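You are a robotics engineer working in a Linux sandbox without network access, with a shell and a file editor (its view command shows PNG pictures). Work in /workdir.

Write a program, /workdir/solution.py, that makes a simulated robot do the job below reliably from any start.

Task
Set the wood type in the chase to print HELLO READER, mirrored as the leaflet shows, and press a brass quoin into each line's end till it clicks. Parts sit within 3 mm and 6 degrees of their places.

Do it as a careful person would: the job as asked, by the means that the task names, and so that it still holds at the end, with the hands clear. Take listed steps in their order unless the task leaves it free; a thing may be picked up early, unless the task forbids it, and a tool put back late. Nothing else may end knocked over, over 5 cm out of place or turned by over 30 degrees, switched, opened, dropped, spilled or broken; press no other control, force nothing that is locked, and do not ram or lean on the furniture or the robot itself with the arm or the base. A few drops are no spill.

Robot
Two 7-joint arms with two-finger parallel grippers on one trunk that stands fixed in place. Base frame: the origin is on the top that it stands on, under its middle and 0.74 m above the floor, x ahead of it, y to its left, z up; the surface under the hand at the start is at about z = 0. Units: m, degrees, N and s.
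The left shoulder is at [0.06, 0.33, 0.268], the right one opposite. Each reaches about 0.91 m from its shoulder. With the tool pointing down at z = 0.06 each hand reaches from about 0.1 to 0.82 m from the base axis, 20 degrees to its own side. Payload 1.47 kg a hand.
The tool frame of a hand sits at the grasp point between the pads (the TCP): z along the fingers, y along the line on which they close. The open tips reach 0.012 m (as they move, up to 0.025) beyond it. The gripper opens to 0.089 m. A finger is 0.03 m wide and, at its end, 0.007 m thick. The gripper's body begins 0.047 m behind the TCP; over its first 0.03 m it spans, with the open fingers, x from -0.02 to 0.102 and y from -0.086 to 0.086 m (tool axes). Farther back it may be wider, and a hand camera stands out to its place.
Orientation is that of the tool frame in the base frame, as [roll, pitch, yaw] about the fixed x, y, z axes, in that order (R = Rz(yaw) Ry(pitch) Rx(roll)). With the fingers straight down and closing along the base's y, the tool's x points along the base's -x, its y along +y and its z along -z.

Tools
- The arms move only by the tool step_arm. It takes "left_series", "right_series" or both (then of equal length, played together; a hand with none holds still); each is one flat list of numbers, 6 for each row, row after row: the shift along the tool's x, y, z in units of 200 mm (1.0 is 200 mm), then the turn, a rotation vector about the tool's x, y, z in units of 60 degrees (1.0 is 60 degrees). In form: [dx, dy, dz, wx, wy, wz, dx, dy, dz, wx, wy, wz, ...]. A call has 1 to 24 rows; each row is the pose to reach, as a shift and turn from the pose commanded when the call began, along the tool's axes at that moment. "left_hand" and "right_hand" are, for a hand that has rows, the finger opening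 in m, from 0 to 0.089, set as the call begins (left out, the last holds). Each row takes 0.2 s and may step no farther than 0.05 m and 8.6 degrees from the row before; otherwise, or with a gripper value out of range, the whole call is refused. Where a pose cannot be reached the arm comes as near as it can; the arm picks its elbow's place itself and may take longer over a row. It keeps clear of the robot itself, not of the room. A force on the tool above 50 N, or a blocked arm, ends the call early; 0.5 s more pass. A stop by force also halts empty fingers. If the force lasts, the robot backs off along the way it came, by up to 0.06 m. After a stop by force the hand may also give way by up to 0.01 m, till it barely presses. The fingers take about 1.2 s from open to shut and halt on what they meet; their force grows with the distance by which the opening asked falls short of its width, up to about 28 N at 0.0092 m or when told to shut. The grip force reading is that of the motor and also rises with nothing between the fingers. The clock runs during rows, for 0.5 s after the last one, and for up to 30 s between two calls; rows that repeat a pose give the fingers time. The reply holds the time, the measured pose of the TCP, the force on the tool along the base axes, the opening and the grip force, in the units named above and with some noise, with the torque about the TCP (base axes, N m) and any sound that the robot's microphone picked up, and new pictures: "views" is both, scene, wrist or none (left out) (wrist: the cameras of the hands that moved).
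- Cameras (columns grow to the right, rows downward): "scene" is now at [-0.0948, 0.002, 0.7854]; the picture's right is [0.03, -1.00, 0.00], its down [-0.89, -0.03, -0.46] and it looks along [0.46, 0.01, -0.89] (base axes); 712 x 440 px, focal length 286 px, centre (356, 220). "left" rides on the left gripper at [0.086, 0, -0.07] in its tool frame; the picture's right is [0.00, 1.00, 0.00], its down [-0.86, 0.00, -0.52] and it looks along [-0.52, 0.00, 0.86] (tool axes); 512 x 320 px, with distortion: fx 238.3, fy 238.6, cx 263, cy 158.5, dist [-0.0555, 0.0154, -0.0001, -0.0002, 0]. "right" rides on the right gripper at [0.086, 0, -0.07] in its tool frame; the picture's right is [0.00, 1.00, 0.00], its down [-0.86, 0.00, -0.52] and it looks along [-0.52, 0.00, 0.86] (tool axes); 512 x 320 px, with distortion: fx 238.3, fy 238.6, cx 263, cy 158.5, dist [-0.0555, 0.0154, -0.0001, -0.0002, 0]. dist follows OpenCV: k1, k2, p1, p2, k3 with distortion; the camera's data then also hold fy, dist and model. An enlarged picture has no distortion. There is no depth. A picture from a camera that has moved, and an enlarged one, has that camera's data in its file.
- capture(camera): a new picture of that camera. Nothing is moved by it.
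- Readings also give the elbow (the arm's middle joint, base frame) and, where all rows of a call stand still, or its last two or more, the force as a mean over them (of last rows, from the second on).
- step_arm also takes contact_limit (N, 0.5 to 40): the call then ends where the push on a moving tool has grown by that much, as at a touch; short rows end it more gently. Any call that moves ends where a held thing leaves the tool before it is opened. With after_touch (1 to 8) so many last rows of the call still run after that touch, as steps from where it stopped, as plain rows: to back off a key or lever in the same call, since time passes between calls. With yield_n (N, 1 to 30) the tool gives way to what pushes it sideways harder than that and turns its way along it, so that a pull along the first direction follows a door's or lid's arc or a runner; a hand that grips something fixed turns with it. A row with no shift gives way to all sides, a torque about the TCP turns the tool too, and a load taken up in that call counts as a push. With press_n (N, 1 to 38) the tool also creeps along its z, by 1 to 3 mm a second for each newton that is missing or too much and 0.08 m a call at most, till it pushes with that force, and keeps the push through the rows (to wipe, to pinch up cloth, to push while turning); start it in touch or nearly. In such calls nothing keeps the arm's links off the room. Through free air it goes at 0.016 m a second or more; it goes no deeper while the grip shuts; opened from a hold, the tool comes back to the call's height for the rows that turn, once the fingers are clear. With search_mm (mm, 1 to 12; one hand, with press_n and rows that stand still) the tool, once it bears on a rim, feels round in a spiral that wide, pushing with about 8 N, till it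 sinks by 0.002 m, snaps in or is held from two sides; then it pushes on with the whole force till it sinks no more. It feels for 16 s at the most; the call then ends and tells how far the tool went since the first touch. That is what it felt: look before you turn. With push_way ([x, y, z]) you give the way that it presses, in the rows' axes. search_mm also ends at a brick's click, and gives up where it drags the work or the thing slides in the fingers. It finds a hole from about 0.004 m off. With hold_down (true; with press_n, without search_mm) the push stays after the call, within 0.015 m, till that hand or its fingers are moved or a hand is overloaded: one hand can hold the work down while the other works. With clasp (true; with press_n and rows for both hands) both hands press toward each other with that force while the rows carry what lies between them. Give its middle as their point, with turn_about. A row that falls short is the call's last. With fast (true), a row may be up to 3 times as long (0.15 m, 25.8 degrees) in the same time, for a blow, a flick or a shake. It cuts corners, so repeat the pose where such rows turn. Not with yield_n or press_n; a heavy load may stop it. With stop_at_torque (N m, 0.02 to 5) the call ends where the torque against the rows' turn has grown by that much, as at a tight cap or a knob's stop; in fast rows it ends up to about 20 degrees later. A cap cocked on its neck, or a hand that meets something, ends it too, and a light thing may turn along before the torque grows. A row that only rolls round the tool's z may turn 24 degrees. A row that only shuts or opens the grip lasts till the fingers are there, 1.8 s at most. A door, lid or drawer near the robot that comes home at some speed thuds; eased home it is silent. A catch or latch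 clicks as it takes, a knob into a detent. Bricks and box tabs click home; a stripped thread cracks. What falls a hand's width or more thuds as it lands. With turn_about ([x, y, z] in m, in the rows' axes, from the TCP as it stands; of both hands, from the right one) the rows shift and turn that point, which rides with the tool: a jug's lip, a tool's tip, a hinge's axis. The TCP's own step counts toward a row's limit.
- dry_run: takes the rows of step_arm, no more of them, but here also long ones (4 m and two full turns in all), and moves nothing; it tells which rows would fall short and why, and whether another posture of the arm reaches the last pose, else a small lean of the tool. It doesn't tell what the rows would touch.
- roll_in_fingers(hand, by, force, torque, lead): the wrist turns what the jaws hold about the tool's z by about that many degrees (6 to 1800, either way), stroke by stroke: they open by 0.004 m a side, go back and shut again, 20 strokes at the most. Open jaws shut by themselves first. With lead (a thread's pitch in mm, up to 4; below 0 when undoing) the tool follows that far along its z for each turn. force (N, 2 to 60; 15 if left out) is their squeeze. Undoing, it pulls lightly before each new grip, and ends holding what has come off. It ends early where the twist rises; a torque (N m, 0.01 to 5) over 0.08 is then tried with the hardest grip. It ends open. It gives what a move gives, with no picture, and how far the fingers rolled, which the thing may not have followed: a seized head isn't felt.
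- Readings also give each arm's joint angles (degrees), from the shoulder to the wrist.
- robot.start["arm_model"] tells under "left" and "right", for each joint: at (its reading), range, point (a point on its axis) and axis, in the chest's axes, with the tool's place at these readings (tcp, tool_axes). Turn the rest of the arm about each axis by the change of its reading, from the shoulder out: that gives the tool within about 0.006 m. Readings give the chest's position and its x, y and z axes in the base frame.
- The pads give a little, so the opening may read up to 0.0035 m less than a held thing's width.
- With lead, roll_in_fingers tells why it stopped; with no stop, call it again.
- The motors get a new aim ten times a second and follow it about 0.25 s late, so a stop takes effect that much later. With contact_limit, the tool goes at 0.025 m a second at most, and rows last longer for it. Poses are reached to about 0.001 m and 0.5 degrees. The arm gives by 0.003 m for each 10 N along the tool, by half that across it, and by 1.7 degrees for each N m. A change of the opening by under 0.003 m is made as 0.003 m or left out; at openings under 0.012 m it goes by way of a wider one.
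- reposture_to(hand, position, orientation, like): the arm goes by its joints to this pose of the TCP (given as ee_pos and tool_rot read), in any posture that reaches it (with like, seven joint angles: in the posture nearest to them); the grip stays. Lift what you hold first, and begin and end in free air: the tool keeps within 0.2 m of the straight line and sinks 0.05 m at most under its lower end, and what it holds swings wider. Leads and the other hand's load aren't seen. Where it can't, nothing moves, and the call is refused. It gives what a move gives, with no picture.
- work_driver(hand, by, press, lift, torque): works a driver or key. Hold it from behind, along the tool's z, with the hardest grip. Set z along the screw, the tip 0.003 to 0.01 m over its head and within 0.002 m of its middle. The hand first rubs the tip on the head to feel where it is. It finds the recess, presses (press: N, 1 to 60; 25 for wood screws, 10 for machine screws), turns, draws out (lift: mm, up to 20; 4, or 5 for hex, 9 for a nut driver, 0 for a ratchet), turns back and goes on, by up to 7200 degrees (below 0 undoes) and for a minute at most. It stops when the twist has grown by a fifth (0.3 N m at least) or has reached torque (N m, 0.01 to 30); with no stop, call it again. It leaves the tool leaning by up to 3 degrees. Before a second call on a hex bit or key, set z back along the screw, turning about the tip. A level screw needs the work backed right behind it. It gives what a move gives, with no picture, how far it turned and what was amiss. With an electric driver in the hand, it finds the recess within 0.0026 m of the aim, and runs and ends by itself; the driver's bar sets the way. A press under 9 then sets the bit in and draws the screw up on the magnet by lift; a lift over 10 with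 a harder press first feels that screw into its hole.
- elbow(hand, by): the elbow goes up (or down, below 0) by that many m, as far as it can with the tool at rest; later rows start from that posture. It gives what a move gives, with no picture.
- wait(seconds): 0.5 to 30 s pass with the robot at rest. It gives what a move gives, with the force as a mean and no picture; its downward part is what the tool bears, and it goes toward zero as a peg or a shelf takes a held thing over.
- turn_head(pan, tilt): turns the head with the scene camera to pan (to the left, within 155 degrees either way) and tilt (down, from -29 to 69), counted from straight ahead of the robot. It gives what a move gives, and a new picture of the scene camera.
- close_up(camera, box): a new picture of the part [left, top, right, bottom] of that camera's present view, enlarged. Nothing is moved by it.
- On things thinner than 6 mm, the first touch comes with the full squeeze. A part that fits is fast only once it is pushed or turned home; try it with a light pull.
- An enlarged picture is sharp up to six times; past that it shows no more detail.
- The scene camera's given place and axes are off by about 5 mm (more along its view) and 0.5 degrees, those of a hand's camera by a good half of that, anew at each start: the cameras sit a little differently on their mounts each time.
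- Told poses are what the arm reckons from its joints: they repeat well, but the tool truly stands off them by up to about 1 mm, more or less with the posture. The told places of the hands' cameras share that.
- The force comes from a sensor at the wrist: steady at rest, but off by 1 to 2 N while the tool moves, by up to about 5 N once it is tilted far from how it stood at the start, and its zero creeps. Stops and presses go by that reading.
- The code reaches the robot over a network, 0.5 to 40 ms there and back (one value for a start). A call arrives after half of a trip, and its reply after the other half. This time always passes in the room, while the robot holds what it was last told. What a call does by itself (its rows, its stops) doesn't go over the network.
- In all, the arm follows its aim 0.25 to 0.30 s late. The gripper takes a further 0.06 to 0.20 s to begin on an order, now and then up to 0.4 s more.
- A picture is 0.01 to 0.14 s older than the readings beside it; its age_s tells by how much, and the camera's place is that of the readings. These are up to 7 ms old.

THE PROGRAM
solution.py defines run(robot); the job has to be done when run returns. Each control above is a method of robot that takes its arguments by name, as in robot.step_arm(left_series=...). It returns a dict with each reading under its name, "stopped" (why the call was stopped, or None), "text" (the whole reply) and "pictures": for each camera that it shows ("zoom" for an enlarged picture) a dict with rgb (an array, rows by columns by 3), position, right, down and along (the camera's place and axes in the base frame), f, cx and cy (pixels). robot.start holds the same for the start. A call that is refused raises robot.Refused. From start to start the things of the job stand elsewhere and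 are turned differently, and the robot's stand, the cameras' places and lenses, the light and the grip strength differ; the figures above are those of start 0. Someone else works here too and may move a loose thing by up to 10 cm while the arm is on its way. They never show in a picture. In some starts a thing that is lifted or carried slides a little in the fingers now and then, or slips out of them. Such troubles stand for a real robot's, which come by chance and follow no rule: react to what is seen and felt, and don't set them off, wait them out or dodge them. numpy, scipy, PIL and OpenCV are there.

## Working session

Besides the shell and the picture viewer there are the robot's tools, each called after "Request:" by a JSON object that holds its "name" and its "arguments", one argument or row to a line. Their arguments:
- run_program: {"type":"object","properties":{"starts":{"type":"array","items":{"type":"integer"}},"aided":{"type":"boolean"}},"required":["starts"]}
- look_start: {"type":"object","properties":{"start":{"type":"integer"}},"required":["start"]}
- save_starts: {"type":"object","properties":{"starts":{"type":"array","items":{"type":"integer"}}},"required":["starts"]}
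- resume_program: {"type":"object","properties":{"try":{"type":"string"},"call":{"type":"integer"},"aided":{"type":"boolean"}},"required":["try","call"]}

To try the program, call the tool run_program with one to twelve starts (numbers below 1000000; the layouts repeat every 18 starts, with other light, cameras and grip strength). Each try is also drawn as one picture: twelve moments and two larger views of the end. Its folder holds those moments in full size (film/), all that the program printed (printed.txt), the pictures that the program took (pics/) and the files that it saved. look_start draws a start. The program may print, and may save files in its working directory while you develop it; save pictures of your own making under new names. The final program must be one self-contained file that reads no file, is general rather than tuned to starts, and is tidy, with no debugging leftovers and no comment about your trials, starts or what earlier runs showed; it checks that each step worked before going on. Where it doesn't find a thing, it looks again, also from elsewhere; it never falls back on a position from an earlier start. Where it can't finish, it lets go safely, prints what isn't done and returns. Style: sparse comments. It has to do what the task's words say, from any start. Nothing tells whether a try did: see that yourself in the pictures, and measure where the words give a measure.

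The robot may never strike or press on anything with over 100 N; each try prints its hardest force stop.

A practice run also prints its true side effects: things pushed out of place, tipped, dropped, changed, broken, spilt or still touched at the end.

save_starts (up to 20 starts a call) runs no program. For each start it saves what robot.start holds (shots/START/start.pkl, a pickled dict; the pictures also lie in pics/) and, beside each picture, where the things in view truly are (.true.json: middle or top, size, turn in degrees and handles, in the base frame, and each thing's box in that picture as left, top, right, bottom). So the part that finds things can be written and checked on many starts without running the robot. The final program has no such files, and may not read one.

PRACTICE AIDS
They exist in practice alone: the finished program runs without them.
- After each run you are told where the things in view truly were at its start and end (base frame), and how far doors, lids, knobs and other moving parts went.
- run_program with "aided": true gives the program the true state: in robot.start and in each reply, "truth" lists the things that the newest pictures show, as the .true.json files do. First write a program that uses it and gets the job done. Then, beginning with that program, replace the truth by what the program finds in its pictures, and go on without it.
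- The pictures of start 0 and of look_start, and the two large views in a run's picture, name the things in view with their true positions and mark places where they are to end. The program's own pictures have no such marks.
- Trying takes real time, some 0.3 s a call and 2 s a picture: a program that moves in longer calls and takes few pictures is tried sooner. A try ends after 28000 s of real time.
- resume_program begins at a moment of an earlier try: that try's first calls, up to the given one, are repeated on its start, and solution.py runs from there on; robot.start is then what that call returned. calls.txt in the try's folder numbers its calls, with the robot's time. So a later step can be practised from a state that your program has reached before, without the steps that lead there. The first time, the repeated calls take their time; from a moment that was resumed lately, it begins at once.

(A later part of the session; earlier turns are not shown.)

```bash
cd /workdir && cat src/e_task.py
```

```text
# ---------------------------------------------------------------- knowing the table

class Place:
    """Where a part belongs, in the chase's frame; part is the one that has been set there."""

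    def __init__(self, kind, row, along):
        self.kind, self.row, self.part = kind, row, None
        quoin = kind == QUOIN
        self.T = SHAPES[kind].resting(np.eye(3), [along, SLOTS[row, :, 1].mean()], BED + quoin * 0.5 * MM)
        self.entry = shifted(self.T, [0 if quoin else -3 * MM, 0, 0])

    def __str__(self):
        return f"the {self.kind} of {LINES[self.row]}"


def places():
    """The leaflet's order: each line from right to left, then its quoin."""
    for row, (line, ((left, _), (right, _))) in enumerate(zip(LINES, SLOTS)):
        for letter in line:
            yield Place(letter, row, right - WIDTH[letter] / 2)
            right -= WIDTH[letter]
        yield Place(QUOIN, row, (left + right) / 2)


class Bench:
    """What is known of the table, and the ways to look at it and to move over it."""

    def __init__(self, robot):
        self.body = Body(robot)
        CLOCK[1] = self.body  #D
        self.eyes = Eyes(self.body)
        self.places = list(places())
        self.parts, self.patches = [], []
        self.given_up = Counter()
        self.scenery = [TABLE, *MAST]
        self.resting = {hand: self.body.joints(hand) for hand in HANDS}
        self.trails = {hand: [] for hand in HANDS}
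        self.active = None
        self.chase = self.leaflet = self.area = self.spots = None

    def set_parts(self):
        return [place.part for place in self.places if place.part]

    def missing(self):
        needed = Counter(place.kind for place in self.places if not place.part)
        return needed - Counter(part.kind for part in self.parts) - self.given_up

    def on_chase(self, point):
        xy = apply(inv(self.chase), point)[:2]
        return (xy > CHASE[0] - 9 * MM).all() and (xy < CHASE[1] + 9 * MM).all()

    def likely_height(self, point):
        """That of the middle of a part which has come down there."""
        return 0.035 if self.on_chase(point) else 0.015

    def obstacles(self, hand, without=None):
        arms = self.body.arms
        return [*self.scenery, *(arm.column for arm in arms.values()),
                *arms[other(hand)].boxes(self.resting[other(hand)]),
                *(part_box(part) for part in self.parts + self.set_parts() if part is not without)]

    def routes(self, hand, goal, shape, then=(), without=None, start=None, kinds=(routes, leaps)):
        q, T = start or (self.body.joints(hand), self.body.tool(hand))
        for kind in kinds:
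            yield from kind(self.body.arms[hand], q, T, goal, shape, self.obstacles(hand, without), then)

    def glide_to(self, hand, goal, shape, then=(), without=None, opening=None):
        for path, _ in itertools.islice(self.routes(hand, goal, shape, then, without, kinds=[routes]), 3):
            if self.body.reaches(hand, path + list(then)):
                told = self.body.arms[hand].follow(self.body.joints(hand), path)[0]  #D
                self.trails[hand] = path
                stopped = self.body.follow(hand, path + [goal], opening)
                log("  travel", hand[0], len(path), np.degrees(self.body.joints(hand)).round(), np.degrees(told - self.body.joints(hand)).round(), stopped or "")  #D
                if stopped:
                    raise Trouble("stopped on the way: " + stopped)
                return True
        return False

    def travel(self, hand, goal, shape, then=(), without=None, opening=None):
        """Goes to the goal by a clear way; gives whether there was one."""
        if self.glide_to(hand, goal, shape, then, without, opening):
            return True
        for (start, stops), _ in self.routes(hand, goal, shape, then, without, kinds=[leaps]):
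            if self.glide_to(hand, start, shape, (), without, opening) and self.body.leap(hand, stops):
                return self.glide_to(hand, goal, shape, then, without)
        return False

    def retrace(self, hand, shape):
        """Goes back along the hand's last path till a way to its parking place is open; gives whether it did."""
        tool, q, trail = self.body.tool(hand), self.body.joints(hand), self.trails[hand]
        if not trail:
            return False
        nearest = np.argmin([np.dot(gap(tool, T), (1, 0.005)) for T in trail])
        path = glide(tool, trail[nearest], 0.015) + trail[:nearest][::-1]
        rooms = room_for(self.obstacles(hand), [tool, *path], shape)
        for count in range(1, len(path) + 1, 3):
            reached = self.body.arms[hand].follow(q, path[:count])
            if reached is None or rooms[:count + 1].min() < min(rooms[0], 0):
                break
            if next(self.routes(hand, PARKED[hand], shape, start=(reached[0], path[count - 1])), None):
                log("  retrace", count)  #D
                self.trails[hand] = []
                return not self.body.follow(hand, path[:count])
        return False

    def unfold(self, hand, shape):
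        """Takes a hand that finds no way on back the way it came, or to some high, upright pose."""
        tool = self.body.tool(hand)
        keep(noway=(hand, self.body.joints(hand), tool, shape, self.obstacles(hand)), start={k: v for k, v in self.body.robot.start.items() if k != "pictures"}); log("NOWAY to park", hand)  #D
        if self.retrace(hand, shape):
            return
        for height, share, spin in itertools.product((0.3, 0.15), (0.5, 0), (0, 90, -90)):
            at = tool[:2, 3] + share * (PARKED[hand] - tool)[:2, 3]
            if self.travel(hand, pose(pointing_down(yaw_of(tool) + spin), [*at, max(height, tool[2, 3])]), shape):
                break
        self.body.raise_elbow(hand)

    def park(self, hand):
        shape = hand_balls(round(self.body.opening(hand), 3))
        for _ in range(3):
            if self.travel(hand, PARKED[hand], shape):
                self.body.raise_elbow(hand)
                break
            self.unfold(hand, shape)
        self.resting[hand] = self.body.joints(hand)

    def use(self, hand):
        """Parks the hands but this one."""
        for idle in HANDS:
            if idle != hand and gap(self.body.tool(idle), PARKED[idle])[0] > 0.02:
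                self.park(idle)
        self.active = hand

    def hands_for(self, point):
        return sorted(HANDS, key=lambda hand: self.effort(hand, point))

    def effort(self, hand, point):
        return (hand != self.active) + 10 * max(apart(point, self.body.arms[hand].shoulder) - 0.55, 0)

    def clear_view(self):
        for hand in HANDS:
            tool = self.body.tool(hand)
            self.body.go(hand, shifted(tool, UP * max(0.42 - tool[2, 3], 0)), step=0.03)
            self.resting[hand] = self.body.joints(hand)
        for _ in HANDS:
            self.use(None)

    def find_chase(self):
        """Gives the wide views in which it was found."""
        for pan in (None, 0, -35, 35):
            if pan is not None:
                self.eyes.turn_head(pan, 60)
            views = {camera: self.eyes.wide(camera) for camera in CAMERAS}
            for camera, view in views.items():
                fits = [fit_outline(view, CHASE_OUTLINE, T, ON_TABLE, (8, 5, 3)) for T in chase_guesses(view)]
                T = max(fits, key=lambda fit: fit[1])[0]
                closer = self.eyes.look(camera, apply(T, rectangle(CHASE * 1.3, RIM)))
                T, share = max((fit_outline(closer, CHASE_OUTLINE, T @ half, ON_TABLE, (6, 4, 2.5))
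                                for half in (np.eye(4), HALF_TURN)), key=lambda fit: fit[1])
                log("chase", camera, [round(f[1], 2) for f in fits], T, share)  #D
                if share > 0.5:
                    self.chase = T
                    return views
        raise Hindered("the chase is not in sight")

    def find_scenery(self, views):
        for camera, view in views.items():
            view.camera = view.told @ self.eyes.mounts[camera]
        self.leaflet = find_leaflet(views.values(), self.chase)
        log("leaflet", inv(self.chase) @ self.leaflet)  #D
        behind = apply(inv(self.chase) @ self.leaflet, [0, LEAFLET_DEPTH, 0])[1]
        self.scenery = [TABLE, *MAST,
                        box(self.chase, (*CHASE[0], -1), (*CHASE[1], RIM - 2.5 * MM)),
                        box(self.chase, (-0.116, -0.012, -1), (0.116, 0.012, 0.012)),
                        box(self.leaflet @ PAGE, (*SHEET[0], -0.12), (*SHEET[2], 0), 8 * MM),
                        box(self.chase, (-2, behind, -1), (2, 2, 2))]
        grid = np.stack(np.meshgrid(np.arange(-0.48, 0.49, 0.03), np.arange(-0.33, 0.3, 0.03), [0.02]), -1)
        self.area = apply(self.chase, grid.reshape(-1, 3))
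        self.area = self.area[clearance(self.scenery[-2:], self.area[:, None], 0.0) > 0]
        for camera, view in views.items():
            for T, size in find_clutter(view, [apply(self.leaflet, LEAFLET)]):
                if apply(inv(self.chase), T[:3, 3])[1] < behind:
                    log("clutter", camera, T, size * 1000)  #D
                    self.scenery.append(box(T, size * [-1, -1, -1], size, 5 * MM))

    def calibration_poses(self, hand):
        side = np.sign(self.body.arms[hand].shoulder[1])
        middle, ahead = apply(self.chase, UP * RIM), heading(self.chase[:3, 1])
        views = (90, 0, 0.19), (0, 25, 0.3), (-90, 0, 0.19), (-170, 15, 0.22), (45, 0, 0.22), (-45, 0, 0.22)
        return [self.eyes.viewpoint(hand, middle, ahead + side * yaw, lean, distance) for yaw, lean, distance in views]

    def calibrate(self, hand):
        """Finds how the hand's camera truly sits, and where the chase truly lies, from views of several sides."""
        self.use(hand)
        sightings, fits = [], []
        for goal in self.calibration_poses(hand):
            if not self.travel(hand, goal, hand_balls(OPEN), opening=OPEN):
                continue
            view = self.eyes.look(hand, apply(self.chase, rectangle(CHASE * 1.1, RIM)))
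            T, share = fit_chase(view, self.chase, view.cover(self.body.fingers(hand), 2 * MM))
            log("calibration view", hand, goal, T, share)  #D
            if share > 0.62:
                sightings.append((view, T))
                fits = [solve_mount(some, self.chase, MOUNT, ON_TABLE)
                        for some in itertools.combinations(sightings, min(len(sightings), 3))]
            if len(sightings) >= 3 and min(fit[2] for fit in fits) < 0.45:
                break
        if fits:
            self.eyes.mounts[hand], self.chase, _ = min(fits, key=lambda fit: fit[2])
            log("mount", hand, self.chase, self.eyes.mounts[hand][:3, 3] * 1000, rotvec(self.eyes.mounts[hand][:3, :3]) * 1000, _)  #D

    def hidden(self, camera, view, parts=()):
        """What the leaflet, the fingers, the chase's brass plates, the type that is set and these parts cover."""
        hidden = view.cover([apply(self.leaflet, LEAFLET), *(self.body.fingers(camera) if camera in HANDS else [])])
        plates = [apply(self.chase, rectangle(span, BED)) for span in PLATES]
        margin = 1.5 * MM + 2.5 * view.grain(view.cast(view.size / 2, 0.01))
        return hidden | view.cover(plates + [part.corners for part in [*self.set_parts(), *parts]], margin)

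    def read(self, camera, view, middle, half):
        """The upright letters and the quoins that the view shows on the table, within so far of the middle."""
        found = read_letters(view, pose(at=[*middle[:2], 11.5 * MM]) @ FACE, half, self.hidden(camera, view))
        found += read_quoins(view, self.hidden(camera, view) | view.cover([part.corners for part in found], MM))
        return [part for part in found if not self.on_chase(part.at) and apart(part.at, self.area).min() < 0.03]

    def unknown_patches(self, camera, view):
        """Patches of wood or brass that are no known part: the hull of each and about where it lies."""
        for _, hull in find_patches(view, self.hidden(camera, view, self.parts), 0.12):
            yield hull, view.cast(centre_of(hull), self.likely_height(view.cast(centre_of(hull), 0.035)))

    def notice(self, found):
        """Takes sightings into the list of parts, unless a finer or better one tells the same."""
        for part in found:
            known = [old for old in self.parts if apart(old.at, part.at) < 18 * MM]
            if not any(old.grain < 0.6 * part.grain and old.kind == part.kind and apart(old.at, part.at) < 8 * MM
                       or part.grain > 0.6 * MM and old.grain < np.inf and old.score > part.score for old in known):
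                self.parts = [old for old in self.parts if old not in known] + [part]

    def scan(self, camera, points):
        for view in self.eyes.tiles(camera, points):
            shown = points[view.inside(view.project(points), -20)]
            if len(shown):
                middle = (shown.min(0) + shown.max(0)) / 2
                found = self.read(camera, view, middle, np.ptp(shown, axis=0).max() / 2 + 0.02)
                self.notice(found)
                self.patches += [at for _, at in self.unknown_patches(camera, view)]
                log("scan", camera, " ".join("%s%.2f(%.0f,%.0f)" % (p.kind[0], p.score, *p.at[:2] * 1000) for p in found), "patches", " ".join("(%.0f,%.0f)" % (*at[:2] * 1000,) for _, at in self.unknown_patches(camera, view)))  #D

    def survey(self):
        self.use(None)
        for camera in CAMERAS:
            self.scan(camera, self.area)

    def aim(self, hand, point, yaws, leans, distance):
        """Points the hand's camera at the point in the first of these ways that is open; gives whether one was."""
        for yaw, lean in itertools.product(yaws, leans):
            goal = self.eyes.viewpoint(hand, np.r_[point[:2], self.likely_height(point)], yaw, lean, distance)
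            if next(self.routes(hand, goal, hand_balls(OPEN)), None):
                self.use(hand)
                if self.travel(hand, goal, hand_balls(OPEN), opening=OPEN):
                    return True
        return False

    def look_round(self, point):
        """Scans the table round the point from a hand brought near it."""
        for (distance, leans), hand in itertools.product(((0.34, (15, 0)), (0.45, (0, -15))), self.hands_for(point)):
            now = yaw_of(self.body.tool(hand))
            if self.aim(hand, point, (now, heading(point), now + 90, now - 90, now + 180), leans, distance):
                return self.scan(hand, self.area[apart(self.area, point) < 0.2])

    def examine(self, point):
        """Looks at a spot from all sides for a missing part that has toppled, or has come down on the chase."""
        silhouettes, sides_seen, blanks = [], [], 0
        for hand in self.hands_for(point):
            for yaw in yaw_of(self.body.tool(hand)) + np.array([0, 90, 180, 270, 315, 225, 135, 45]):
                if len(silhouettes) == 4 or blanks > 1 + len(silhouettes) or not self.missing():
< truncated lines 277-468 >
... (part.upright or part.kind == QUOIN)
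        there = [new for new in found if apart(new.at, part.at) < 0.02]
        if readable and there:
            self.notice(found)
            return next((new for new in there if new.kind == part.kind), None)
        self.notice([new for new in found if new not in there])
        spread = flat_freedom(part.T) if part.flat else freedom((0.5, 0.5, 0.5), (1, 1, 1))
        hidden = self.hidden(hand, view, self.parts)
        T, share = fit_outline(view, part.shape.outline, part.T, spread, (4, 2.5, 1.5, 1), hidden)
        log("tracked", (inv(part.T) @ T)[:3, 3] * 1000, gap(part.T, T)[1], share)  #D
        if share < (0.5 if readable else 0.3) or readable and part.kind not in (QUOIN, likeliest_letter(view, T)):
            return None
        self.parts.append(Part(part.kind, T, share, view.grain(part.at)))
        return self.parts[-1]

    def approach(self, move):
        """Goes over the part and looks at it; gives whether the move still suits what is seen."""
        hand, part, planned = move.hand, move.part, move.pick
        self.use(hand)
        self.last_seen = part.at
        arrived = False
        try:
            arrived = self.travel(hand, planned @ HOVER, hand_balls(move.opening), [planned], part, move.opening)
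        finally:
            self.failures += [] if arrived else [(hand, planned)] * 2
        if not arrived:
            return False
        self.parts.remove(part)
        view = self.eyes.look(hand, part.at + corners((-0.045, -0.045, 0), (0.045, 0.045, 0)))
        seen = self.recognise(hand, view, part)
        if seen not in self.parts:
            self.failures.append((hand, planned))
            return False
        if (part.symmetric or part.kind == "H" and part.grain < 0.6 * MM) and gap(seen.T @ HALF_TURN, part.T)[1] < 30:
            seen.T = seen.T @ HALF_TURN
        distance, angle = gap(seen.T, part.T)
        move.part = seen
        boxes = self.obstacles(hand, seen)
        log("  off", distance * 1000, angle, room_for(boxes, [move.pick], hand_balls(move.opening))[0] * 1000)  #D
        room = room_for(boxes, [move.pick], hand_balls(move.opening))[0]
        return distance < 0.012 and angle < 8 and room > move.margin - 0.5 * MM

    def pick(self, move):
        body, hand = self.body, move.hand
        self.parts.remove(move.part)
        body.go(hand, move.pick @ HOVER, move.pick, step=0.012, contact_limit=5)
        arrived = gap(body.tool(hand), move.pick)[0] < 2.5 * MM
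        if arrived:
            body.grip(hand, max(move.width - 10 * MM, 0))
        log("grip", body.opening(hand) * 1000, body.state[hand + "_gripper_force"], body.force(hand), gap(body.tool(hand), move.pick)[0] * 1000)  #D
        if not (arrived and body.holds(hand, move.width)):
            self.failures.append((hand, move.pick))
            body.grip(hand, move.opening)
            body.go(hand, move.pick @ HOVER, step=0.012)
            self.examine(move.part.at)
            raise Trouble("the grip missed" if arrived else "the fingers met something")
        self.held = move
        stopped = body.go(hand, move.lifted(self.obstacles(hand)), step=0.012)
        self.check_grip(move, stopped)

    def check_grip(self, move, stopped=None):
        if not self.body.holds(move.hand, move.width):
            raise Trouble("it slipped out")
        if stopped:
            raise Trouble(stopped)

    def release(self, move, opening):
        self.body.grip(move.hand, opening)
        self.held = None
        tool = self.body.tool(move.hand)
        self.body.go(move.hand, tool @ pose(at=UP * -0.02), backed_off(tool), step=0.012)

    def set_down(self, move, shunned=None):
        """Stands the held part on an open spot. An early touch may be on a stray thing; a second means it slid."""
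        body, hand = self.body, move.hand
        for put in itertools.islice(self.puts(move, shunned=shunned), 4):
            if self.travel(hand, shifted(put, UP * 0.035), move.load, [put]):
                self.check_grip(move)
                body.go(hand, shifted(put, UP * -6 * MM), step=0.006, contact_limit=3)
                self.check_grip(move)
                if body.tool(hand)[2, 3] - put[2, 3] > 17 * MM and shunned is None:
                    log("set down blocked", (body.tool(hand)[2, 3] - put[2, 3]) * 1000)  #D
                    body.go(hand, shifted(put, UP * 0.045))
                    return self.set_down(move, put[:3, 3])
                T = body.tool(hand) @ inv(move.hold)
                log("set down", T, (body.tool(hand)[2, 3] - put[2, 3]) * 1000, body.force(hand))  #D
                self.parts.append(Part(move.part.kind, move.part.shape.resting(levelled(T[:3, :3]), T[:3, 3])))
                return self.release(move, move.opening)
        self.unfold(hand, move.load)
        raise Hindered("no room to set it down")

    def sight(self, move, place):
        """The chase's pose as the hand's camera shows it beside the held part."""
        hand, shape = move.hand, move.part.shape
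        held = self.body.tool(hand) @ inv(move.hold)
        slot = apply(self.chase @ place.T, corners((-0.035, -0.04, 0), (0.035, 0.04, 0)))
        view = self.eyes.look(hand, np.vstack([apply(held, shape.corners * 1.3), slot]))
        seen, share = fit_outline(view, shape.outline, held, freedom((3, 1.5, 0), (0, 0, 0)), (4, 2.5, 1.5, 1))
        slid = (inv(held) @ seen)[:3, 3]
        log("held", slid * 1000, gap(held, seen)[1], share)  #D
        if share < 0.25 or abs(slid[0]) > 6 * MM:
            raise Trouble("it slid in the fingers")
        solids = [apply(seen, shape.corners), *self.body.fingers(hand),
                  *(part.corners for part in self.parts + self.set_parts())]
        chase, share = fit_outline(view, CHASE_OUTLINE, self.chase, freedom((1, 3, 0.5), (0.1, 0.1, 0.5)),
                                   (3, 2, 1.2, 0.8), view.cover(solids, 1.5 * MM))
        across = (inv(self.chase @ place.entry) @ chase @ place.entry)[1, 3] - slid[1] * move.facing[0, 0]
        log("slot", (inv(self.chase @ place.entry) @ chase @ place.entry)[:3, 3] * 1000, share, across * 1000)  #D
        return self.chase @ pose(at=[0, across if share > 0.3 else 0, 0])

    def insert(self, move, place):
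        """Lowers the part into its slot, feeling for the way where it lands on an edge."""
        body, hand = self.body, move.hand
        put = move.over(self.chase @ place.entry)
        if not self.travel(hand, shifted(put, UP * 0.03), move.load, [put]):
            raise Trouble("no way to the chase")
        self.check_grip(move)
        chase = self.sight(move, place)
        across, offset, height = iter((0.7, -0.7, 1.4, -1.4, 2.1, -2.1, 2.8, -2.8)), np.zeros(3), 0.03
        while np.abs(offset).max() < 7:
            put = move.over(chase @ shifted(place.entry, offset * MM))
            if height < 0.03:
                body.go(hand, shifted(body.tool(hand), UP * 3 * MM))
            body.go(hand, shifted(put, UP * height), shifted(put, UP * -3 * MM), step=0.005, contact_limit=4)
            self.check_grip(move)
            height = body.tool(hand)[2, 3] - put[2, 3] + 3 * MM
            log("insert", offset, height * 1000 - 3, body.force(hand), bool(body.state["stopped"]))  #D
            if height < 10 * MM:
                return chase @ pose(at=offset * [0, MM, 0])
            if height < 18.5 * MM:
                offset[:2] = offset[0] + (0.4 if place.kind == QUOIN else -0.4), next(across, np.inf)
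            else:
                offset[0] -= 1.5
        raise Trouble("it does not go in")

    def close_up(self, move, place, chase):
        """Slides the letter along the slot till it meets its neighbour."""
        body, hand = self.body, move.hand
        tool = body.tool(hand)
        goal = move.over(chase @ shifted(place.T, [3 * MM, 0, 0]))
        goal[2, 3] = tool[2, 3] + 0.8 * MM
        body.go(hand, shifted(tool, UP * 0.8 * MM), goal, step=0.001, contact_limit=5)
        log("slide", (inv(chase @ place.T) @ body.tool(hand) @ inv(move.hold))[:3, 3] * 1000, body.force(hand), bool(body.state["stopped"]))  #D
        self.check_grip(move)

    def press_home(self, move, place, chase):
        """Lets go of the quoin and presses on its top with shut fingers till it clicks."""
        body, hand = self.body, move.hand
        body.grip(hand, LENGTH + 8 * MM)
        self.held = None
        touch = pose(body.tool(hand)[:3, :3], apply(chase @ place.T, [-10 * MM, 0, 10 * MM + TIP]))
        body.go(hand, shifted(body.tool(hand), UP * 16 * MM), step=0.008)
        body.grip(hand, 0)
        body.go(hand, shifted(touch, UP * 7 * MM), shifted(touch, UP * -3 * MM), step=0.005, contact_limit=3)
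        log("touch", (body.tool(hand)[2, 3] - touch[2, 3]) * 1000, body.force(hand), body.clicked)  #D
        for force in (12, 20, 27, 33, 38, 38):
            body.step(hand, [[0.0] * 6] * 6, press_n=force)
            log("press", force, (body.tool(hand)[2, 3] - touch[2, 3]) * 1000, body.force(hand), body.clicked)  #D
            if body.clicked:
                break
        body.go(hand, shifted(touch, UP * 0.035), step=0.012, opening=0.06)

    def shows(self, view, place):
        """Whether the view shows the right letter at this place, the right way round."""
        T, spread = self.chase @ place.T, freedom((5, 2, 0), (0, 0, 5))
        seen = fit_face(view, place.kind, fit_face(view, place.kind, T, spread, 1.0).T, spread, 0.45)
        log("placed", str(place), inv(T) @ seen.T, seen.score)  #D
        return seen.score > 0.85 and gap(seen.T, T)[0] < 5 * MM

    def check_place(self, hand, place):
        T = self.chase @ place.T
        self.last_seen = T[:3, 3]
        if place.kind == QUOIN and not self.body.clicked:
            raise Trouble("it has not clicked")
        around = apply(T, corners((-0.04, -0.03, 0.01), (0.04, 0.03, 0.01)))
        if place.kind != QUOIN and not self.shows(self.eyes.look(hand, around), place):
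            raise Trouble("it does not sit right")
        place.part = Part(place.kind, T)

    def proofread(self, row):
        """The places of a line that, seen from two sides, do not show their letters."""
        doubtful = [place for place in self.places if place.row == row and place.kind != QUOIN]
        line = apply(self.chase, rectangle(SLOTS[row] + [[-0.01], [0.01]], 0.03))
        hand, views = self.hands_for(line.mean(0))[0], 0
        for yaw in yaw_of(self.body.tool(hand)) + np.array([0, 90, 180, 270]):
            if doubtful and views < 2 and self.aim(hand, line.mean(0), [yaw], (15, 0), 0.26):
                view, views = self.eyes.look(hand, line), views + 1
                doubtful = [place for place in doubtful if not self.shows(view, place)]
        return doubtful if views else []

    def check_line(self, row):
        """Before a line is locked: from its first wrong place on, its letters count as loose again."""
        wrong = self.proofread(row)
        if wrong:
            for place in self.places[self.places.index(wrong[0]):]:
                if place.part and place not in wrong:
                    self.parts.append(place.part)
                place.part = None
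            self.last_seen = apply(self.chase, wrong[0].T[:3, 3])
            raise Trouble(f"{wrong[0]} is out of place")

    def advance(self, place):
        """One move toward filling the place."""
        move = self.plan(place)
        log("MOVE", str(place), move.hand, "staging" if move.rolled is not None else "direct", move.pick, "lean %.0f" % np.degrees(np.arcsin(move.pick[2, 0])), move.opening, (inv(move.part.T) @ move.pick)[:3, 3] * 1000)  #D
        if not self.approach(move):
            return
        self.pick(move)
        if move.rolled is not None:
            return self.set_down(move)
        self.body.clicked = False
        chase = self.insert(move, place)
        if place.kind == QUOIN:
            self.press_home(move, place, chase)
        else:
            self.close_up(move, place, chase)
            self.release(move, LENGTH + 8 * MM)
        self.check_place(move.hand, place)

    def let_go(self):
        """Leaves the hand at work empty and off the table."""
        hand, move = self.active, self.held
        if hand is None:
            return
        tool = self.body.tool(hand)
        if move:
            self.last_seen = tool[:3, 3]
        if move and self.body.holds(hand, move.width):
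            self.body.go(hand, raised(tool, move.load, 0.035), step=0.012)
            move.rolled = move.part.T[:3, :3] if move.rolled is None else move.rolled
            return self.set_down(move)
        self.held = None
        self.body.grip(hand, max(self.body.opening(hand), 0.038))
        if tool[2, 3] < 0.07:
            self.body.go(hand, backed_off(tool), step=0.012)

    def do(self):
        patience, proofread, upset = Counter(), set(), False
        while place := next((place for place in self.places if not place.part), None):
            patience[place] += 1
            if patience[place] > 20:
                raise Trouble(f"{place} could not be set")
            try:
                if upset:
                    self.let_go()
                    upset = False
                if self.spots is None:
                    self.settle_in()
                self.search(self.last_seen)
                if place.kind == QUOIN and place not in proofread:
                    self.check_line(place.row)
                    proofread.add(place)
                self.advance(place)
            except (Trouble, self.body.robot.Refused) as trouble:
                print(f"{place}: {trouble}")
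                log("TROUBLE", str(trouble))  #D
                patience[place] += 6 if isinstance(trouble, Hindered) else 0
                self.given_up.clear()
                upset = True
        for row in range(len(LINES)):
            for place in self.proofread(row):
                place.part = None

    def finish(self):
        """Puts down whatever is still held, if need be where the hand is, and takes the hands away."""
        with contextlib.suppress(Trouble):
            if self.held or not all(place.part for place in self.places):
                self.let_go()
        with contextlib.suppress(Trouble):
            if self.held:
                tool = self.body.tool(self.active)
                self.body.go(self.active, shifted(tool, -UP * tool[2, 3]), step=0.006, contact_limit=3)
                self.release(self.held, self.held.opening)
            self.use(None)


def run(robot):
    job = Job(robot)
    try:
        job.do()
    except (Trouble, robot.Refused) as trouble:
        print("Stopped:", trouble)
        log("STOPPED", str(trouble))  #D
    finally:
        pickle.dump(LOG, open("log.pkl", "wb"))  #D
        job.finish()
    left = [str(place) for place in job.places if not place.part]
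    print("Not done: " + ", ".join(left) if left else "Both lines are set and locked.")
    log("END")  #D
```

```bash
cd /workdir && sed -n 270,475p src/e_task.py
```

```text
    def examine(self, point):
        """Looks at a spot from all sides for a missing part that has toppled, or has come down on the chase."""
        silhouettes, sides_seen, blanks = [], [], 0
        for hand in self.hands_for(point):
            for yaw in yaw_of(self.body.tool(hand)) + np.array([0, 90, 180, 270, 315, 225, 135, 45]):
                if len(silhouettes) == 4 or blanks > 1 + len(silhouettes) or not self.missing():
                    break
                repeated = any(abs(wrap(yaw - side)) < 40 for side in sides_seen)
                if repeated or not self.aim(hand, point, [yaw], (-15, 0), 0.21):
                    continue
                sides_seen.append(yaw)
                view = self.eyes.look(hand, np.r_[point[:2], 0] + corners((-0.05, -0.05, 0), (0.05, 0.05, 0.055)))
                self.notice([part for part in self.read(hand, view, point, 0.08) if part.kind != QUOIN])
                hull, at = min(self.unknown_patches(hand, view), key=lambda patch: apart(patch[1], point),
                               default=(None, None))
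                log("examine", hand, yaw, point[:2] * 1000, None if at is None else at * 1000)  #D
                keep(examine=dict(parts=[(p.kind, p.T) for p in self.parts], set=[(p.kind, p.T) for p in self.set_parts()], chase=self.chase, leaflet=self.leaflet, point=point, missing=self.missing()))  #D
                if hull is None or apart(at, point) > 0.06:
                    blanks += 1
                    continue
                silhouettes.append(Silhouette(view, hull, self.hidden(hand, view, self.parts)))
                point = meeting_point(silhouettes) if len(silhouettes) > 2 else at
        if len(silhouettes) < 2 or not self.missing():
            return
        part = max((fit_tumbled(kind, silhouettes) for kind in self.missing()), key=lambda fit: fit.score)
        log("TUMBLED", part.kind, part.T, part.T[2, :3] * 10, part.score)  #D
        if part.flat:
            part.T = pose(levelled(part.T[:3, :3]), part.at)
        if part.flat and part.corners[:, 2].min() < 4 * MM:
            part.T = part.shape.resting(part.T[:3, :3], part.at)
        if part.score > 0.25:
            self.parts.append(part)

    def looks(self, point):
        """Takes one look after another: round the point, with all cameras, at the chase, into each nook."""
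        if point is not None:
            yield self.look_round(point)
        yield self.survey()
        if point is not None:
            self.patches += [point, *(part.at for part in self.set_parts()[1::2])]
            yield
        unseen = self.area
        while len(unseen) > 0.15 * len(self.area):
            nook = unseen[np.argmin(apart(unseen, self.chase[:3, 3] / 2))]
            yield self.look_round(nook)
            unseen = unseen[apart(unseen, nook) > 0.17]

    def search(self, point=None):
        """Looks for the parts that are missing; those that do not turn up are given up for now."""
        if not self.missing():
            return
        log("missing", self.missing(), point)  #D
        self.patches, examined = [], []
        for _ in self.looks(point):
            for patch in sorted(self.patches, key=lambda at: apart(at, self.chase[:3, 3] if point is None else point)):
                known = [*examined, *(part.at for part in self.parts)]
                if self.missing() and all(apart(patch, at) > 0.018 for at in known) and self.is_open(patch):
                    examined.append(patch)
                    self.examine(patch)
            if not self.missing():
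                return
        self.given_up += self.missing()

    def is_open(self, point):
        """Whether the point is on the free part of the table, not at a box, a tray or the robot's foot."""
        furniture = [*MAST, *self.scenery[len(MAST) + 3:]]
        return apart(point, self.area).min() < 0.03 and clearance(furniture, point[None, None], 0.0)[0] > 5 * MM

    def settle_in(self):
        self.clear_view()
        views = self.find_chase()
        self.find_scenery(views)
        for hand in HANDS:
            self.calibrate(hand)
        self.use(None)
        view = self.eyes.look("scene", apply(self.chase, rectangle(CHASE * 1.3, RIM)))
        T, share = fit_chase(view, self.chase, None)
        if share > 0.5:
            self.eyes.mounts["scene"] = solve_mount([(view, T)], self.chase, 2 * MOUNT, np.zeros(6))[0]
        log("scene mount", T, share, self.eyes.mounts["scene"][:3, 3] * 1000, rotvec(self.eyes.mounts["scene"][:3, :3]) * 1000)  #D
        self.find_scenery(views)
        self.search()
        marks = [part.at for part in self.parts] + [arm.shoulder for arm in self.body.arms.values()]
        hull = cv2.convexHull(np.vstack([marks, apply(self.leaflet, LEAFLET[:2])])[:, :2].astype(np.float32))
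        self.spots = np.array([at for at in self.area[:, :2] if cv2.pointPolygonTest(hull, at, True) > 0.01])
        log("parts", " ".join("%s%.2f(%.0f,%.0f)" % (p.kind[0], p.score, *p.at[:2] * 1000) for p in self.parts), len(self.spots))  #D


# ---------------------------------------------------------------- the job

class Job(Bench):
    def __init__(self, robot):
        super().__init__(robot)
        self.held = self.last_seen = None
        self.failures = []

    # ---- choosing a move

    def reach(self, move):
        """The posture and pose in which the hand has lifted the part, if it can get there."""
        hand, pick = move.hand, move.pick
        failures = sum(who == hand and np.all(np.less(gap(T, pick), (0.012, 8))) for who, T in self.failures)
        if failures > (move.opening - move.width < 9 * MM):
            return None
        boxes, shape = self.obstacles(hand, move.part), hand_balls(move.opening)
        descent = glide(pick @ HOVER, pick, 0.015)
        if room_for(boxes, descent, shape).min() < 0:
            return None
        lifted = move.lifted(boxes)
        route = next(self.routes(hand, pick @ HOVER, shape, [*descent, lifted], move.part), None)
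        return route and (route[1], lifted)

    def plan_setting(self, place, parts, margin):
        options = []
        for part, hand in itertools.product(parts, HANDS):
            tool = self.body.tool(hand)
            for half, (cost, hold), spare in itertools.product((np.eye(4), HALF_TURN)[:1 + part.symmetric],
                                                               setting_holds(part), (12, 6)):
                move = Move(hand, part, half @ hold, round(LENGTH + spare * MM, 3), facing=half, margin=margin)
                distance, angle = gap(tool, move.pick @ HOVER)
                cost = 0.8 * cost + (spare < 12) + self.effort(hand, part.at) + min(distance, 0.3) + angle / 400
                options.append((cost, len(options), move))
        hopeless = set()
        for _, _, move in sorted(options):
            way = (move.hand, move.part, round(yaw_of(move.pick)) % 360, move.facing[0, 0] > 0)
            boxes = self.obstacles(move.hand, move.part)
            if way in hopeless or room_for(boxes, [move.pick], hand_balls(move.opening))[0] < margin:
                continue
            start, put = self.reach(move), move.over(self.chase @ place.entry)
            above = shifted(put, UP * 0.03)
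            if start and next(self.routes(move.hand, above, move.load, [put], move.part, start), None):
                return move
            hopeless.add(way)
        return None

    def plan_staging(self, parts):
        for part in parts:
            boxes = self.obstacles(self.active or HANDS[0], part)
            for _, hold, opening, rolled in staging_holds(part, boxes)[:30]:
                for hand in self.hands_for(part.at):
                    move = Move(hand, part, hold, opening, rolled=rolled)
                    start = self.reach(move)
                    if start and next(self.puts(move, start), None) is not None:
                        return move
        return None

    def puts(self, move, start=None, shunned=None):
        """Tool poses that set the part down on an open spot, the handiest first."""
        hand, part = move.hand, move.part
        boxes, empty = self.obstacles(hand, part), hand_balls(move.opening)
        here = (start[1] if start else self.body.tool(hand)) @ inv(move.hold)
        reach = apart(self.spots, self.body.arms[hand].shoulder)
        spots = self.spots[(reach > 0.3) & (reach < 0.62)]
        if not len(spots):
            return
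        spots = spots[room_for(boxes, [pose(at=[*at, 0]) for at in spots], HAND_ROOM) > 0]
        costs = apart(spots, here[:3, 3]) + 2 * apart(spots, self.chase[:3, 3])
        if shunned is not None:
            costs += apart(spots, shunned) < 0.07
        options = [(cost + abs(spin) / 900, spin, *at)
                   for cost, at in zip(costs, spots) for spin in range(-180, 180, 30)]
        after = Part(part.kind, part.shape.resting(levelled(move.rolled), (0, 0)))
        onward = next(setting_holds(after))[1] if after.upright else staging_holds(after, [TABLE])[0][1]
        tried = [(0, part.at)] * int(gap(pose(move.rolled), part.T)[1] < 15)
        for _, spin, *at in sorted(options):
            if len(tried) == 14:
                return
            put = part.shape.resting(about("z", spin) @ move.rolled, at) @ move.hold
            away, again = backed_off(put), pose(about("z", spin), [*at, 0]) @ after.T @ onward
            if any(spin == angle and apart(at, spot) < 0.15 for angle, spot in tried) \
                    or room_for(boxes, [put, away, again, again @ HOVER], empty).min() < 0:
                continue
            tried.append((spin, at))
            route = next(self.routes(hand, shifted(put, UP * 0.035), move.load, [put, away], part, start), None)
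            if route and next(self.routes(hand, PARKED[hand], empty, (), part, (route[1], away)), None):
                yield put

    def plan(self, place):
        """The next move for this place; what has come down on the chase is dealt with first."""
        parts = ([part for part in self.parts if self.on_chase(part.at)]
                 or sorted((part for part in self.parts if part.kind == place.kind),
                           key=lambda part: (not part.upright, -part.score)))
        ready = [part for part in parts if part.upright and part.kind == place.kind]
        move = self.plan_setting(place, ready, AMPLE) or self.plan_staging(parts) or self.plan_setting(place, ready, 0)
        if move is None:
            self.failures.clear()
            self.use(None)
            raise Hindered("none can be reached" if parts else "none is in sight")
        return move

    # ---- handling

    def recognise(self, hand, view, part):
        """The part as the view from over it shows it, or None; its neighbours are taken note of."""
        found = self.read(hand, view, part.at, 0.07)
        log("hover", " ".join("%s%.3f(%.1f,%.1f,%.1f)" % (p.kind[0], p.score, *p.at * 1000) for p in found))  #D
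        on_table = part.flat and part.corners[:, 2].min() < 3 * MM and not self.on_chase(part.at)
        readable = on_table and (part.upright or part.kind == QUOIN)
        there = [new for new in found if apart(new.at, part.at) < 0.02]
        if readable and there:
            self.notice(found)
            return next((new for new in there if new.kind == part.kind), None)
        self.notice([new for new in found if new not in there])
        spread = flat_freedom(part.T) if part.flat else freedom((0.5, 0.5, 0.5), (1, 1, 1))
        hidden = self.hidden(hand, view, self.parts)
```

```bash
cd /workdir && cat src/d_plan.py; cat src/z_dev.py; ls dev
```

```text
# ---------------------------------------------------------------- keeping clear

TIP = 24.5 * MM
OPEN = 0.089
BEHIND = 0.0
AMPLE = 2 * MM
HOVER = pose(at=[0, 0, -0.05])
PARKED = {hand: pose(pointing_down(0, 12), [0.27, y, 0.6]) for hand, y in zip(HANDS, (0.24, -0.24))}
PAD = np.stack(np.meshgrid(np.arange(-14, 15, 2), [0], np.arange(-12.5, 24, 2)), -1).reshape(-1, 3) * MM


def other(hand):
    return HANDS[1 - HANDS.index(hand)]


def balls(points, radius):
    return np.insert(np.array(points, float), 3, radius, axis=1)


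@functools.cache
def hand_balls(opening):
    """Balls that fill a hand, in its tool frame; those behind the fingers include a margin."""
    y = opening / 2 / MM
    finger = np.vstack([balls([(x, y + 3.5, z) for x in (-12, -6, 0, 6, 12) for z in (21.5, 15, 7, -1, -11)], 4.5),
                        balls([(0, y + 7.5, z) for z in (11, 2, -8, -18)], 9),
                        balls([(0, y + 14, -30), (0, y / 2 + 36, -42), (0, y / 2 + 51, -52)], 16)])
    return np.vstack([finger, finger * [1, -1, 1, 1],
                      balls(box_points((-14, -43, -105), (24, 43, -55), 25), 18),
                      balls([(-43, 0, -92), (-43, 0, -108), (70, 0, -100), (48, 0, -118)], 24),
                      balls([(92, 0, -80)], 31),
                      balls([(0, 0, z) for z in range(-135, -300, -30)], 51)]) * MM


def laden(part, hold, width):
    load = apply(inv(hold), box_points(-part.shape.half + 4 * MM, part.shape.half - 4 * MM, 12 * MM))
    return np.vstack([hand_balls(width), balls(load, 5 * MM)])


def box(T, low, high, radius=0.0):
    """An obstacle: its pose, half its size and the radius by which it is rounded out."""
    return T @ pose(at=np.add(low, high) / 2), np.subtract(high, low) / 2, radius


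def rod(a, b, radius):
    way = np.subtract(b, a)
    return box(pose(Rotation.align_vectors([way], [UP])[0].as_matrix(), a), (0, 0, 0), UP * np.linalg.norm(way), radius)


def part_box(part):
    return part.T, part.shape.half + [0, 0, 0.5 * MM], 0.0


TABLE = box(np.eye(4), (-2, -2, -1), (2, 2, -2.5 * MM))
MAST = [box(np.eye(4), (-0.1, -0.025, 0.085), (0.075, 0.025, 0.1), 3 * MM), rod((0, 0, -0.1), (0, 0, 0.01), 0.06),
        rod((0, 0, 0), (0, 0, 0.1), 0.04), rod((0, 0, 0.1), (-0.095, 0, 0.785), 0.025)]
ELBOW_BULK = 0.135
HAND_ROOM = np.array([[0, 0, 0.055, 0.055], [0, 0, 0.14, 0.115]])


def clearance(boxes, centres, radii):
    """For each set of balls (the first axis of centres), its least gap to the obstacles, up to 12 mm."""
    gaps = np.ones(centres.shape[:2])
    bottoms, span = centres[..., 2] - radii, np.array([centres.min((0, 1)), centres.max((0, 1))])
    for T, half, radius in boxes:
        extent = np.abs(T[:3, :3]) @ half + radius + 12 * MM
        if (np.abs(T[:3, 3] - span.mean(0)) > extent + np.ptp(span, axis=0) / 2 + np.max(radii)).any():
            continue
        near = bottoms < T[2, 3] + extent[2]
        beyond = np.abs(apply(inv(T), centres[near])) - half
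        distance = np.linalg.norm(np.maximum(beyond, 0), axis=1) + np.minimum(beyond.max(1, initial=-9), 0) - radius
        gaps[near] = np.minimum(gaps[near], distance)
    return np.minimum((gaps - radii).min(1), 12 * MM)


def room_for(boxes, poses, hand):
    poses = np.array(poses)
    return clearance(boxes, hand[:, :3] @ poses[:, :3, :3].transpose(0, 2, 1) + poses[:, None, :3, 3], hand[:, 3])


def room_for_arm(arm, boxes, joints):
    boxes, shares = [item for item in boxes if item is not arm.column], np.linspace(0, 1, 5)[:, None]
    links = [joints[:, a, None] * (1 - shares) + joints[:, b, None] * shares for a, b in ((2, 3), (3, 5), (5, 6))]
    walls = [(T, half, radius) for T, half, radius in boxes if half.min() > 0.4]
    return np.minimum(clearance(boxes, np.concatenate(links, axis=1), 0.06),
                      clearance(walls, joints[:, 3:5], ELBOW_BULK))


def raised(T, hand, height):
    return shifted(T, UP * max(0, height - (apply(T, hand[:, :3])[:, 2] - hand[:, 3]).min()))


def backed_off(T):
    return shifted(T @ pose(at=UP * -0.03), UP * 0.025)


def detour(A, B, spin, hubs):
    """From A to B by way of hubs (x, y, share): there the tool is upright and has made that share of its turn."""
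    stops = [pose(pointing_down(yaw_of(A) + spin * share), [x, y, min(A[2, 3], B[2, 3])]) for x, y, share in hubs]
    turns = spin * np.diff([0, *(share for _, _, share in hubs), 1])
    return sum((glide(P, Q, spin=angle) for P, Q, angle in zip([A, *stops], [*stops, B], turns)), [])


def ways(arm, A, B):
    """Lists of hubs: none at first, then one ahead of the shoulder, then one ahead of the trunk."""
    yield ()
    if min(A[0, 3], B[0, 3]) > BEHIND:
        for x, y in (0.4, arm.shoulder[1] * 0.9), (0.33, 0):
            for shares in ((0.5,), (0, 1), (0,), (1,)):
                yield tuple((x, y, share) for share in shares)


def strayed(T, end):
    """How far a pose lies from a path's end; a straight lift counts little."""
    return np.linalg.norm((T - end)[:3, 3] * [1, 1, 0.1]) + gap(T, end)[1] / 600


def routes(arm, q, A, B, hand, boxes, then=()):
    """Clear paths from A to B, low ones first, each with its last posture; the poses in then must follow on."""
    ends = room_for(boxes, [A, B], hand)
    if ends[1] < 0 or not arm.may_reach(B):
        return
    short, tried = wrap(yaw_of(B) - yaw_of(A)), set()
    spins = [spin for spin in (short, short - np.copysign(360, short)) if arm.may_spin(q, A, B, spin)]
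    for heights, hubs, spin in itertools.product(((0.045, 0.12), (0.21,), (0.31,)), ways(arm, A, B), spins):
        for height in heights:
            tops = raised(A, hand, height), raised(B, hand, height)
            way = hubs, spin, tops[0][2, 3], tops[1][2, 3]
            if way in tried:
                continue
            tried.add(way)
            path = distinct([A] + glide(A, tops[0]) + detour(*tops, spin, hubs) + glide(tops[1], B))[1:] or [B]
            leeway = [[strayed(T, end) * 0.1 - 0.5 * MM for T in path] for end in (A, B)]
            if (room_for(boxes, path, hand) < np.minimum(np.minimum(*(ends[:, None] + leeway)), 10 * MM)).any():
                continue
            reached = arm.follow(q, path + list(then))
            if reached is None:
                break
            links = room_for_arm(arm, boxes, reached[1])
            if links.min() >= min(links[0], 0):
                yield path, reached[0]
                break


def leaps(arm, q, A, B, hand, boxes, then=()):
    """Like routes, for an end far back: high poses, with their postures, that lead between shoulder and mast."""
    if min(A[0, 3], B[0, 3]) > BEHIND:
        return
    side, foot = -np.sign(arm.shoulder[1]), arm.shoulder * [1, 1, 0]
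    for height, spin in itertools.product((0.12, 0.17, 0.21), (120, 30)):
        lane = [pose(pointing_down(side * (swing - spin)), foot + about("z", side * swing)[:, 0] * radius)
                for swing, radius in ((25, 0.3), (85, 0.21), (135, 0.24))]
        stops = ([A] if A[0, 3] <= BEHIND else lane) + ([B] if B[0, 3] <= BEHIND else lane[::-1])
        start, *stops = (raised(T, hand, height) for T in stops)
        postures = [arm.posture(T) for T in stops]
        if any(posture is None for posture in postures) or room_for(boxes, [start, *stops], hand).min() < 0.01:
            continue
        joints = np.array([arm.forward(posture)[1] for posture in postures])
        if room_for_arm(arm, boxes, joints).min() > 0.01 and next(routes(arm, q, A, start, hand, boxes), None):
            for _, last in itertools.islice(routes(arm, postures[-1], stops[-1], B, hand, boxes, then), 1):
                yield (start, list(zip(stops, postures))), last


def distinct(path):
    return path[:1] + [B for A, B in zip(path, path[1:]) if not np.allclose(A, B, atol=1e-4)]


# ---------------------------------------------------------------- ways to hold a part

class Move:
    """How a hand takes a part; hold is the tool's pose in the part's frame.

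    The part goes into the chase, turned by facing, or else onto the table with its axes rolled.
    """

    def __init__(self, hand, part, hold, opening, facing=None, rolled=None, margin=0.0):
        self.hand, self.part, self.hold, self.opening, self.margin = hand, part, hold, opening, margin
        self.facing, self.rolled = facing, rolled
        self.width = round(2 * np.abs(hold[:3, 1]) @ part.shape.half, 4)

    def over(self, T):
        return T @ self.facing @ self.hold

    @property
    def pick(self):
        return self.part.T @ self.hold

    @property
    def load(self):
        return laden(self.part, self.hold, self.width)

    def lifted(self, boxes):
        """Where the hand takes the part first: straight up, or back along the fingers under an overhang."""
        ways = [shifted(self.pick, UP * 0.035), shifted(self.pick @ HOVER, UP * 0.005)]
        rooms = [room_for(boxes, [shifted(T, UP * rise) for rise in (0, 0.02, 0.04)], self.load).min() for T in ways]
        return ways[int(rooms[1] > rooms[0] + 3 * MM)]


def setting_holds(part):
    """Upright holds across the part's length, the pads a little behind the side that will meet its neighbour."""
    x, _, z = part.shape.half
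    bare = (13 if part.kind == QUOIN else 12) * MM
    for cost, back in enumerate((3, 1, 7)):
        for yaw in (0, 180):
            yield cost, pose(pointing_down(yaw), [x - (back + 15) * MM, 0, bare - z + TIP])


def staging_holds(part, boxes):
    """Holds at any lean, by cost, each with its opening and the axes, rolled toward upright, to set the part in."""
    found = []
    for axis, side in itertools.product(np.flatnonzero(np.abs(part.T[2, :3]) < 0.6), (-1, 1)):
        line, width = side * part.T[:3, axis], 2 * part.shape.half[axis]
        yaw, across, level_line = heading(line) + 90, np.arange(3) != axis, unit(line * [1, 1, 0])
        bank = Rotation.align_vectors([line], [level_line])[0].as_matrix()
        level = levelled(bank.T @ part.T[:3, :3])
        for roll, lean in itertools.product((0, 82, -82), (0, 10, -10, 20, -20, 28, -28, 36, 45, 54, 62)):
            rolled = turn(level_line * np.radians(roll)) @ level
            if roll and rolled[2, 2] < level[2, 2] + 0.5:
                continue
            rot = bank @ pointing_down(yaw, lean)
            low = part.corners[:, 2].min() + 15 * MM * abs(rot[2, 0])
            tips = [UP * (low + rise * MM - part.at[2]) + about("z", yaw)[:, 0] * aside * MM
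                    for rise in (1.5, 6, 11, 16, 21) for aside in range(-16, 17, 4)]
            picks = [pose(rot, part.at + bank @ tip - rot[:, 2] * TIP) for tip in tips]
            holds = inv(part.T) @ np.array(picks)
            overlap = np.array([4 * (np.abs(apply(hold, PAD)) < part.shape.half)[:, across].all(1).sum()
                                for hold in holds])
            puts = part.shape.resting(rolled, [0, 0]) @ holds
            leans = abs(lean) + np.degrees(np.arccos(np.clip(-puts[0, 2, 2], -1, 1)))
            for cost, spare in enumerate((12 * MM, 6 * MM)):
                hand = hand_balls(round(width + spare, 3))
                rooms = np.minimum(room_for(boxes, picks, hand), AMPLE)
                fits = (overlap > 90) & (rooms > 0.5 * MM) & (room_for([TABLE], puts, hand) > 2.5 * MM)
                if fits.any():
                    merit = np.minimum(overlap, 260) / 150 + 1.6 * rooms / AMPLE
                    best = np.argmax(merit * fits)
                    cost += leans / 60 - merit[best] + 4 * (rolled[2, 2] < 0.9) * (not roll)
                    found.append((cost, holds[best], round(width + spare, 3), rolled))
                    if rooms[best] == AMPLE:
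                        break
    return sorted(found, key=lambda item: item[0])


class Job(Job):
    """Practice only: lets each part fall once, somewhere awkward."""
    dropped = set()

    def insert(self, move, place):
        if place in self.dropped:
            return super().insert(move, place)
        self.dropped.add(place)
        index = self.places.index(place)
        rng = np.random.default_rng([index, int(self.body.robot.start["pictures"]["scene"]["rgb"].sum()) % 10000])
        hand = move.hand
        for _ in range(40):
            mode = rng.choice(["chase", "table", "hover", "type"], p=[0.45, 0.25, 0.15, 0.15])
            over = move.over(self.chase @ place.entry)
            rot = about("z", rng.uniform(-100, 100)) @ over[:3, :3] @ about("y", rng.choice([0, 0, 25, 55])) @ about("x", rng.choice([0, 0, 0, 50, -50]))
            if mode == "table":
                at = np.r_[self.spots[np.argsort(apart(self.spots, self.chase[:3, 3]))[rng.integers(30, 70)]], 0]
                rot = about("z", rng.uniform(-100, 100)) @ over[:3, :3] @ [about("y", 60), about("x", 60), about("x", -60)][rng.integers(3)]
            elif mode == "chase":
                at = apply(self.chase, [*rng.uniform(CHASE[0] - 0.005, CHASE[1] + 0.005), 0])
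            elif mode == "type" and self.set_parts():
                at = self.set_parts()[rng.integers(len(self.set_parts()))].at * [1, 1, 0] + [*rng.uniform(-0.012, 0.012, 2), 0]
            else:
                at, rot = over[:3, 3] * [1, 1, 0] + [*rng.uniform(-0.008, 0.008, 2), 0], about("z", rng.uniform(-12, 12)) @ over[:3, :3]
            goal = pose(rot, at + UP * 0.0 - (rot @ inv(move.hold)[:3, 3]))
            goal = raised(goal, move.load, rng.uniform(0.042, 0.06))
            if self.travel(hand, goal, move.load):
                log("SABOTAGE", str(place), mode, goal)
                self.body.grip(hand, 0.06)
                self.body.step(hand, [[0.0] * 6] * 3)
                raise Trouble("let fall")
        return super().insert(move, place)
base.py
cal.py
cal2.py
cal3.py
chan.py
exam.py
fa.py
glyphs.pkl
glyphs.py
grip.py
h2.py
h3.py
held.py
hov.py
k1.py
k2.py
kin.py
lib.py
meas1.py
meas2.py
meas3.py
miss.py
mock.py
mont.py
n1.py
n2.py
n3.py
noway.py
o11.py
o11b.py
o11c.py
o11d.py
o11e.py
o11f.py
o11g.py
o11h.py
o11y.py
o11z.py
plan_test.py
q2.py
quoin_test.py
read_test.py
seg.py
syn.py
t1.py
t2.py
t3.py
test_line.py
truths.py
v1.py
v2.py
v3.py
v4.py
v5.py
v6.py
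v7.py
wall.py
why.py
```

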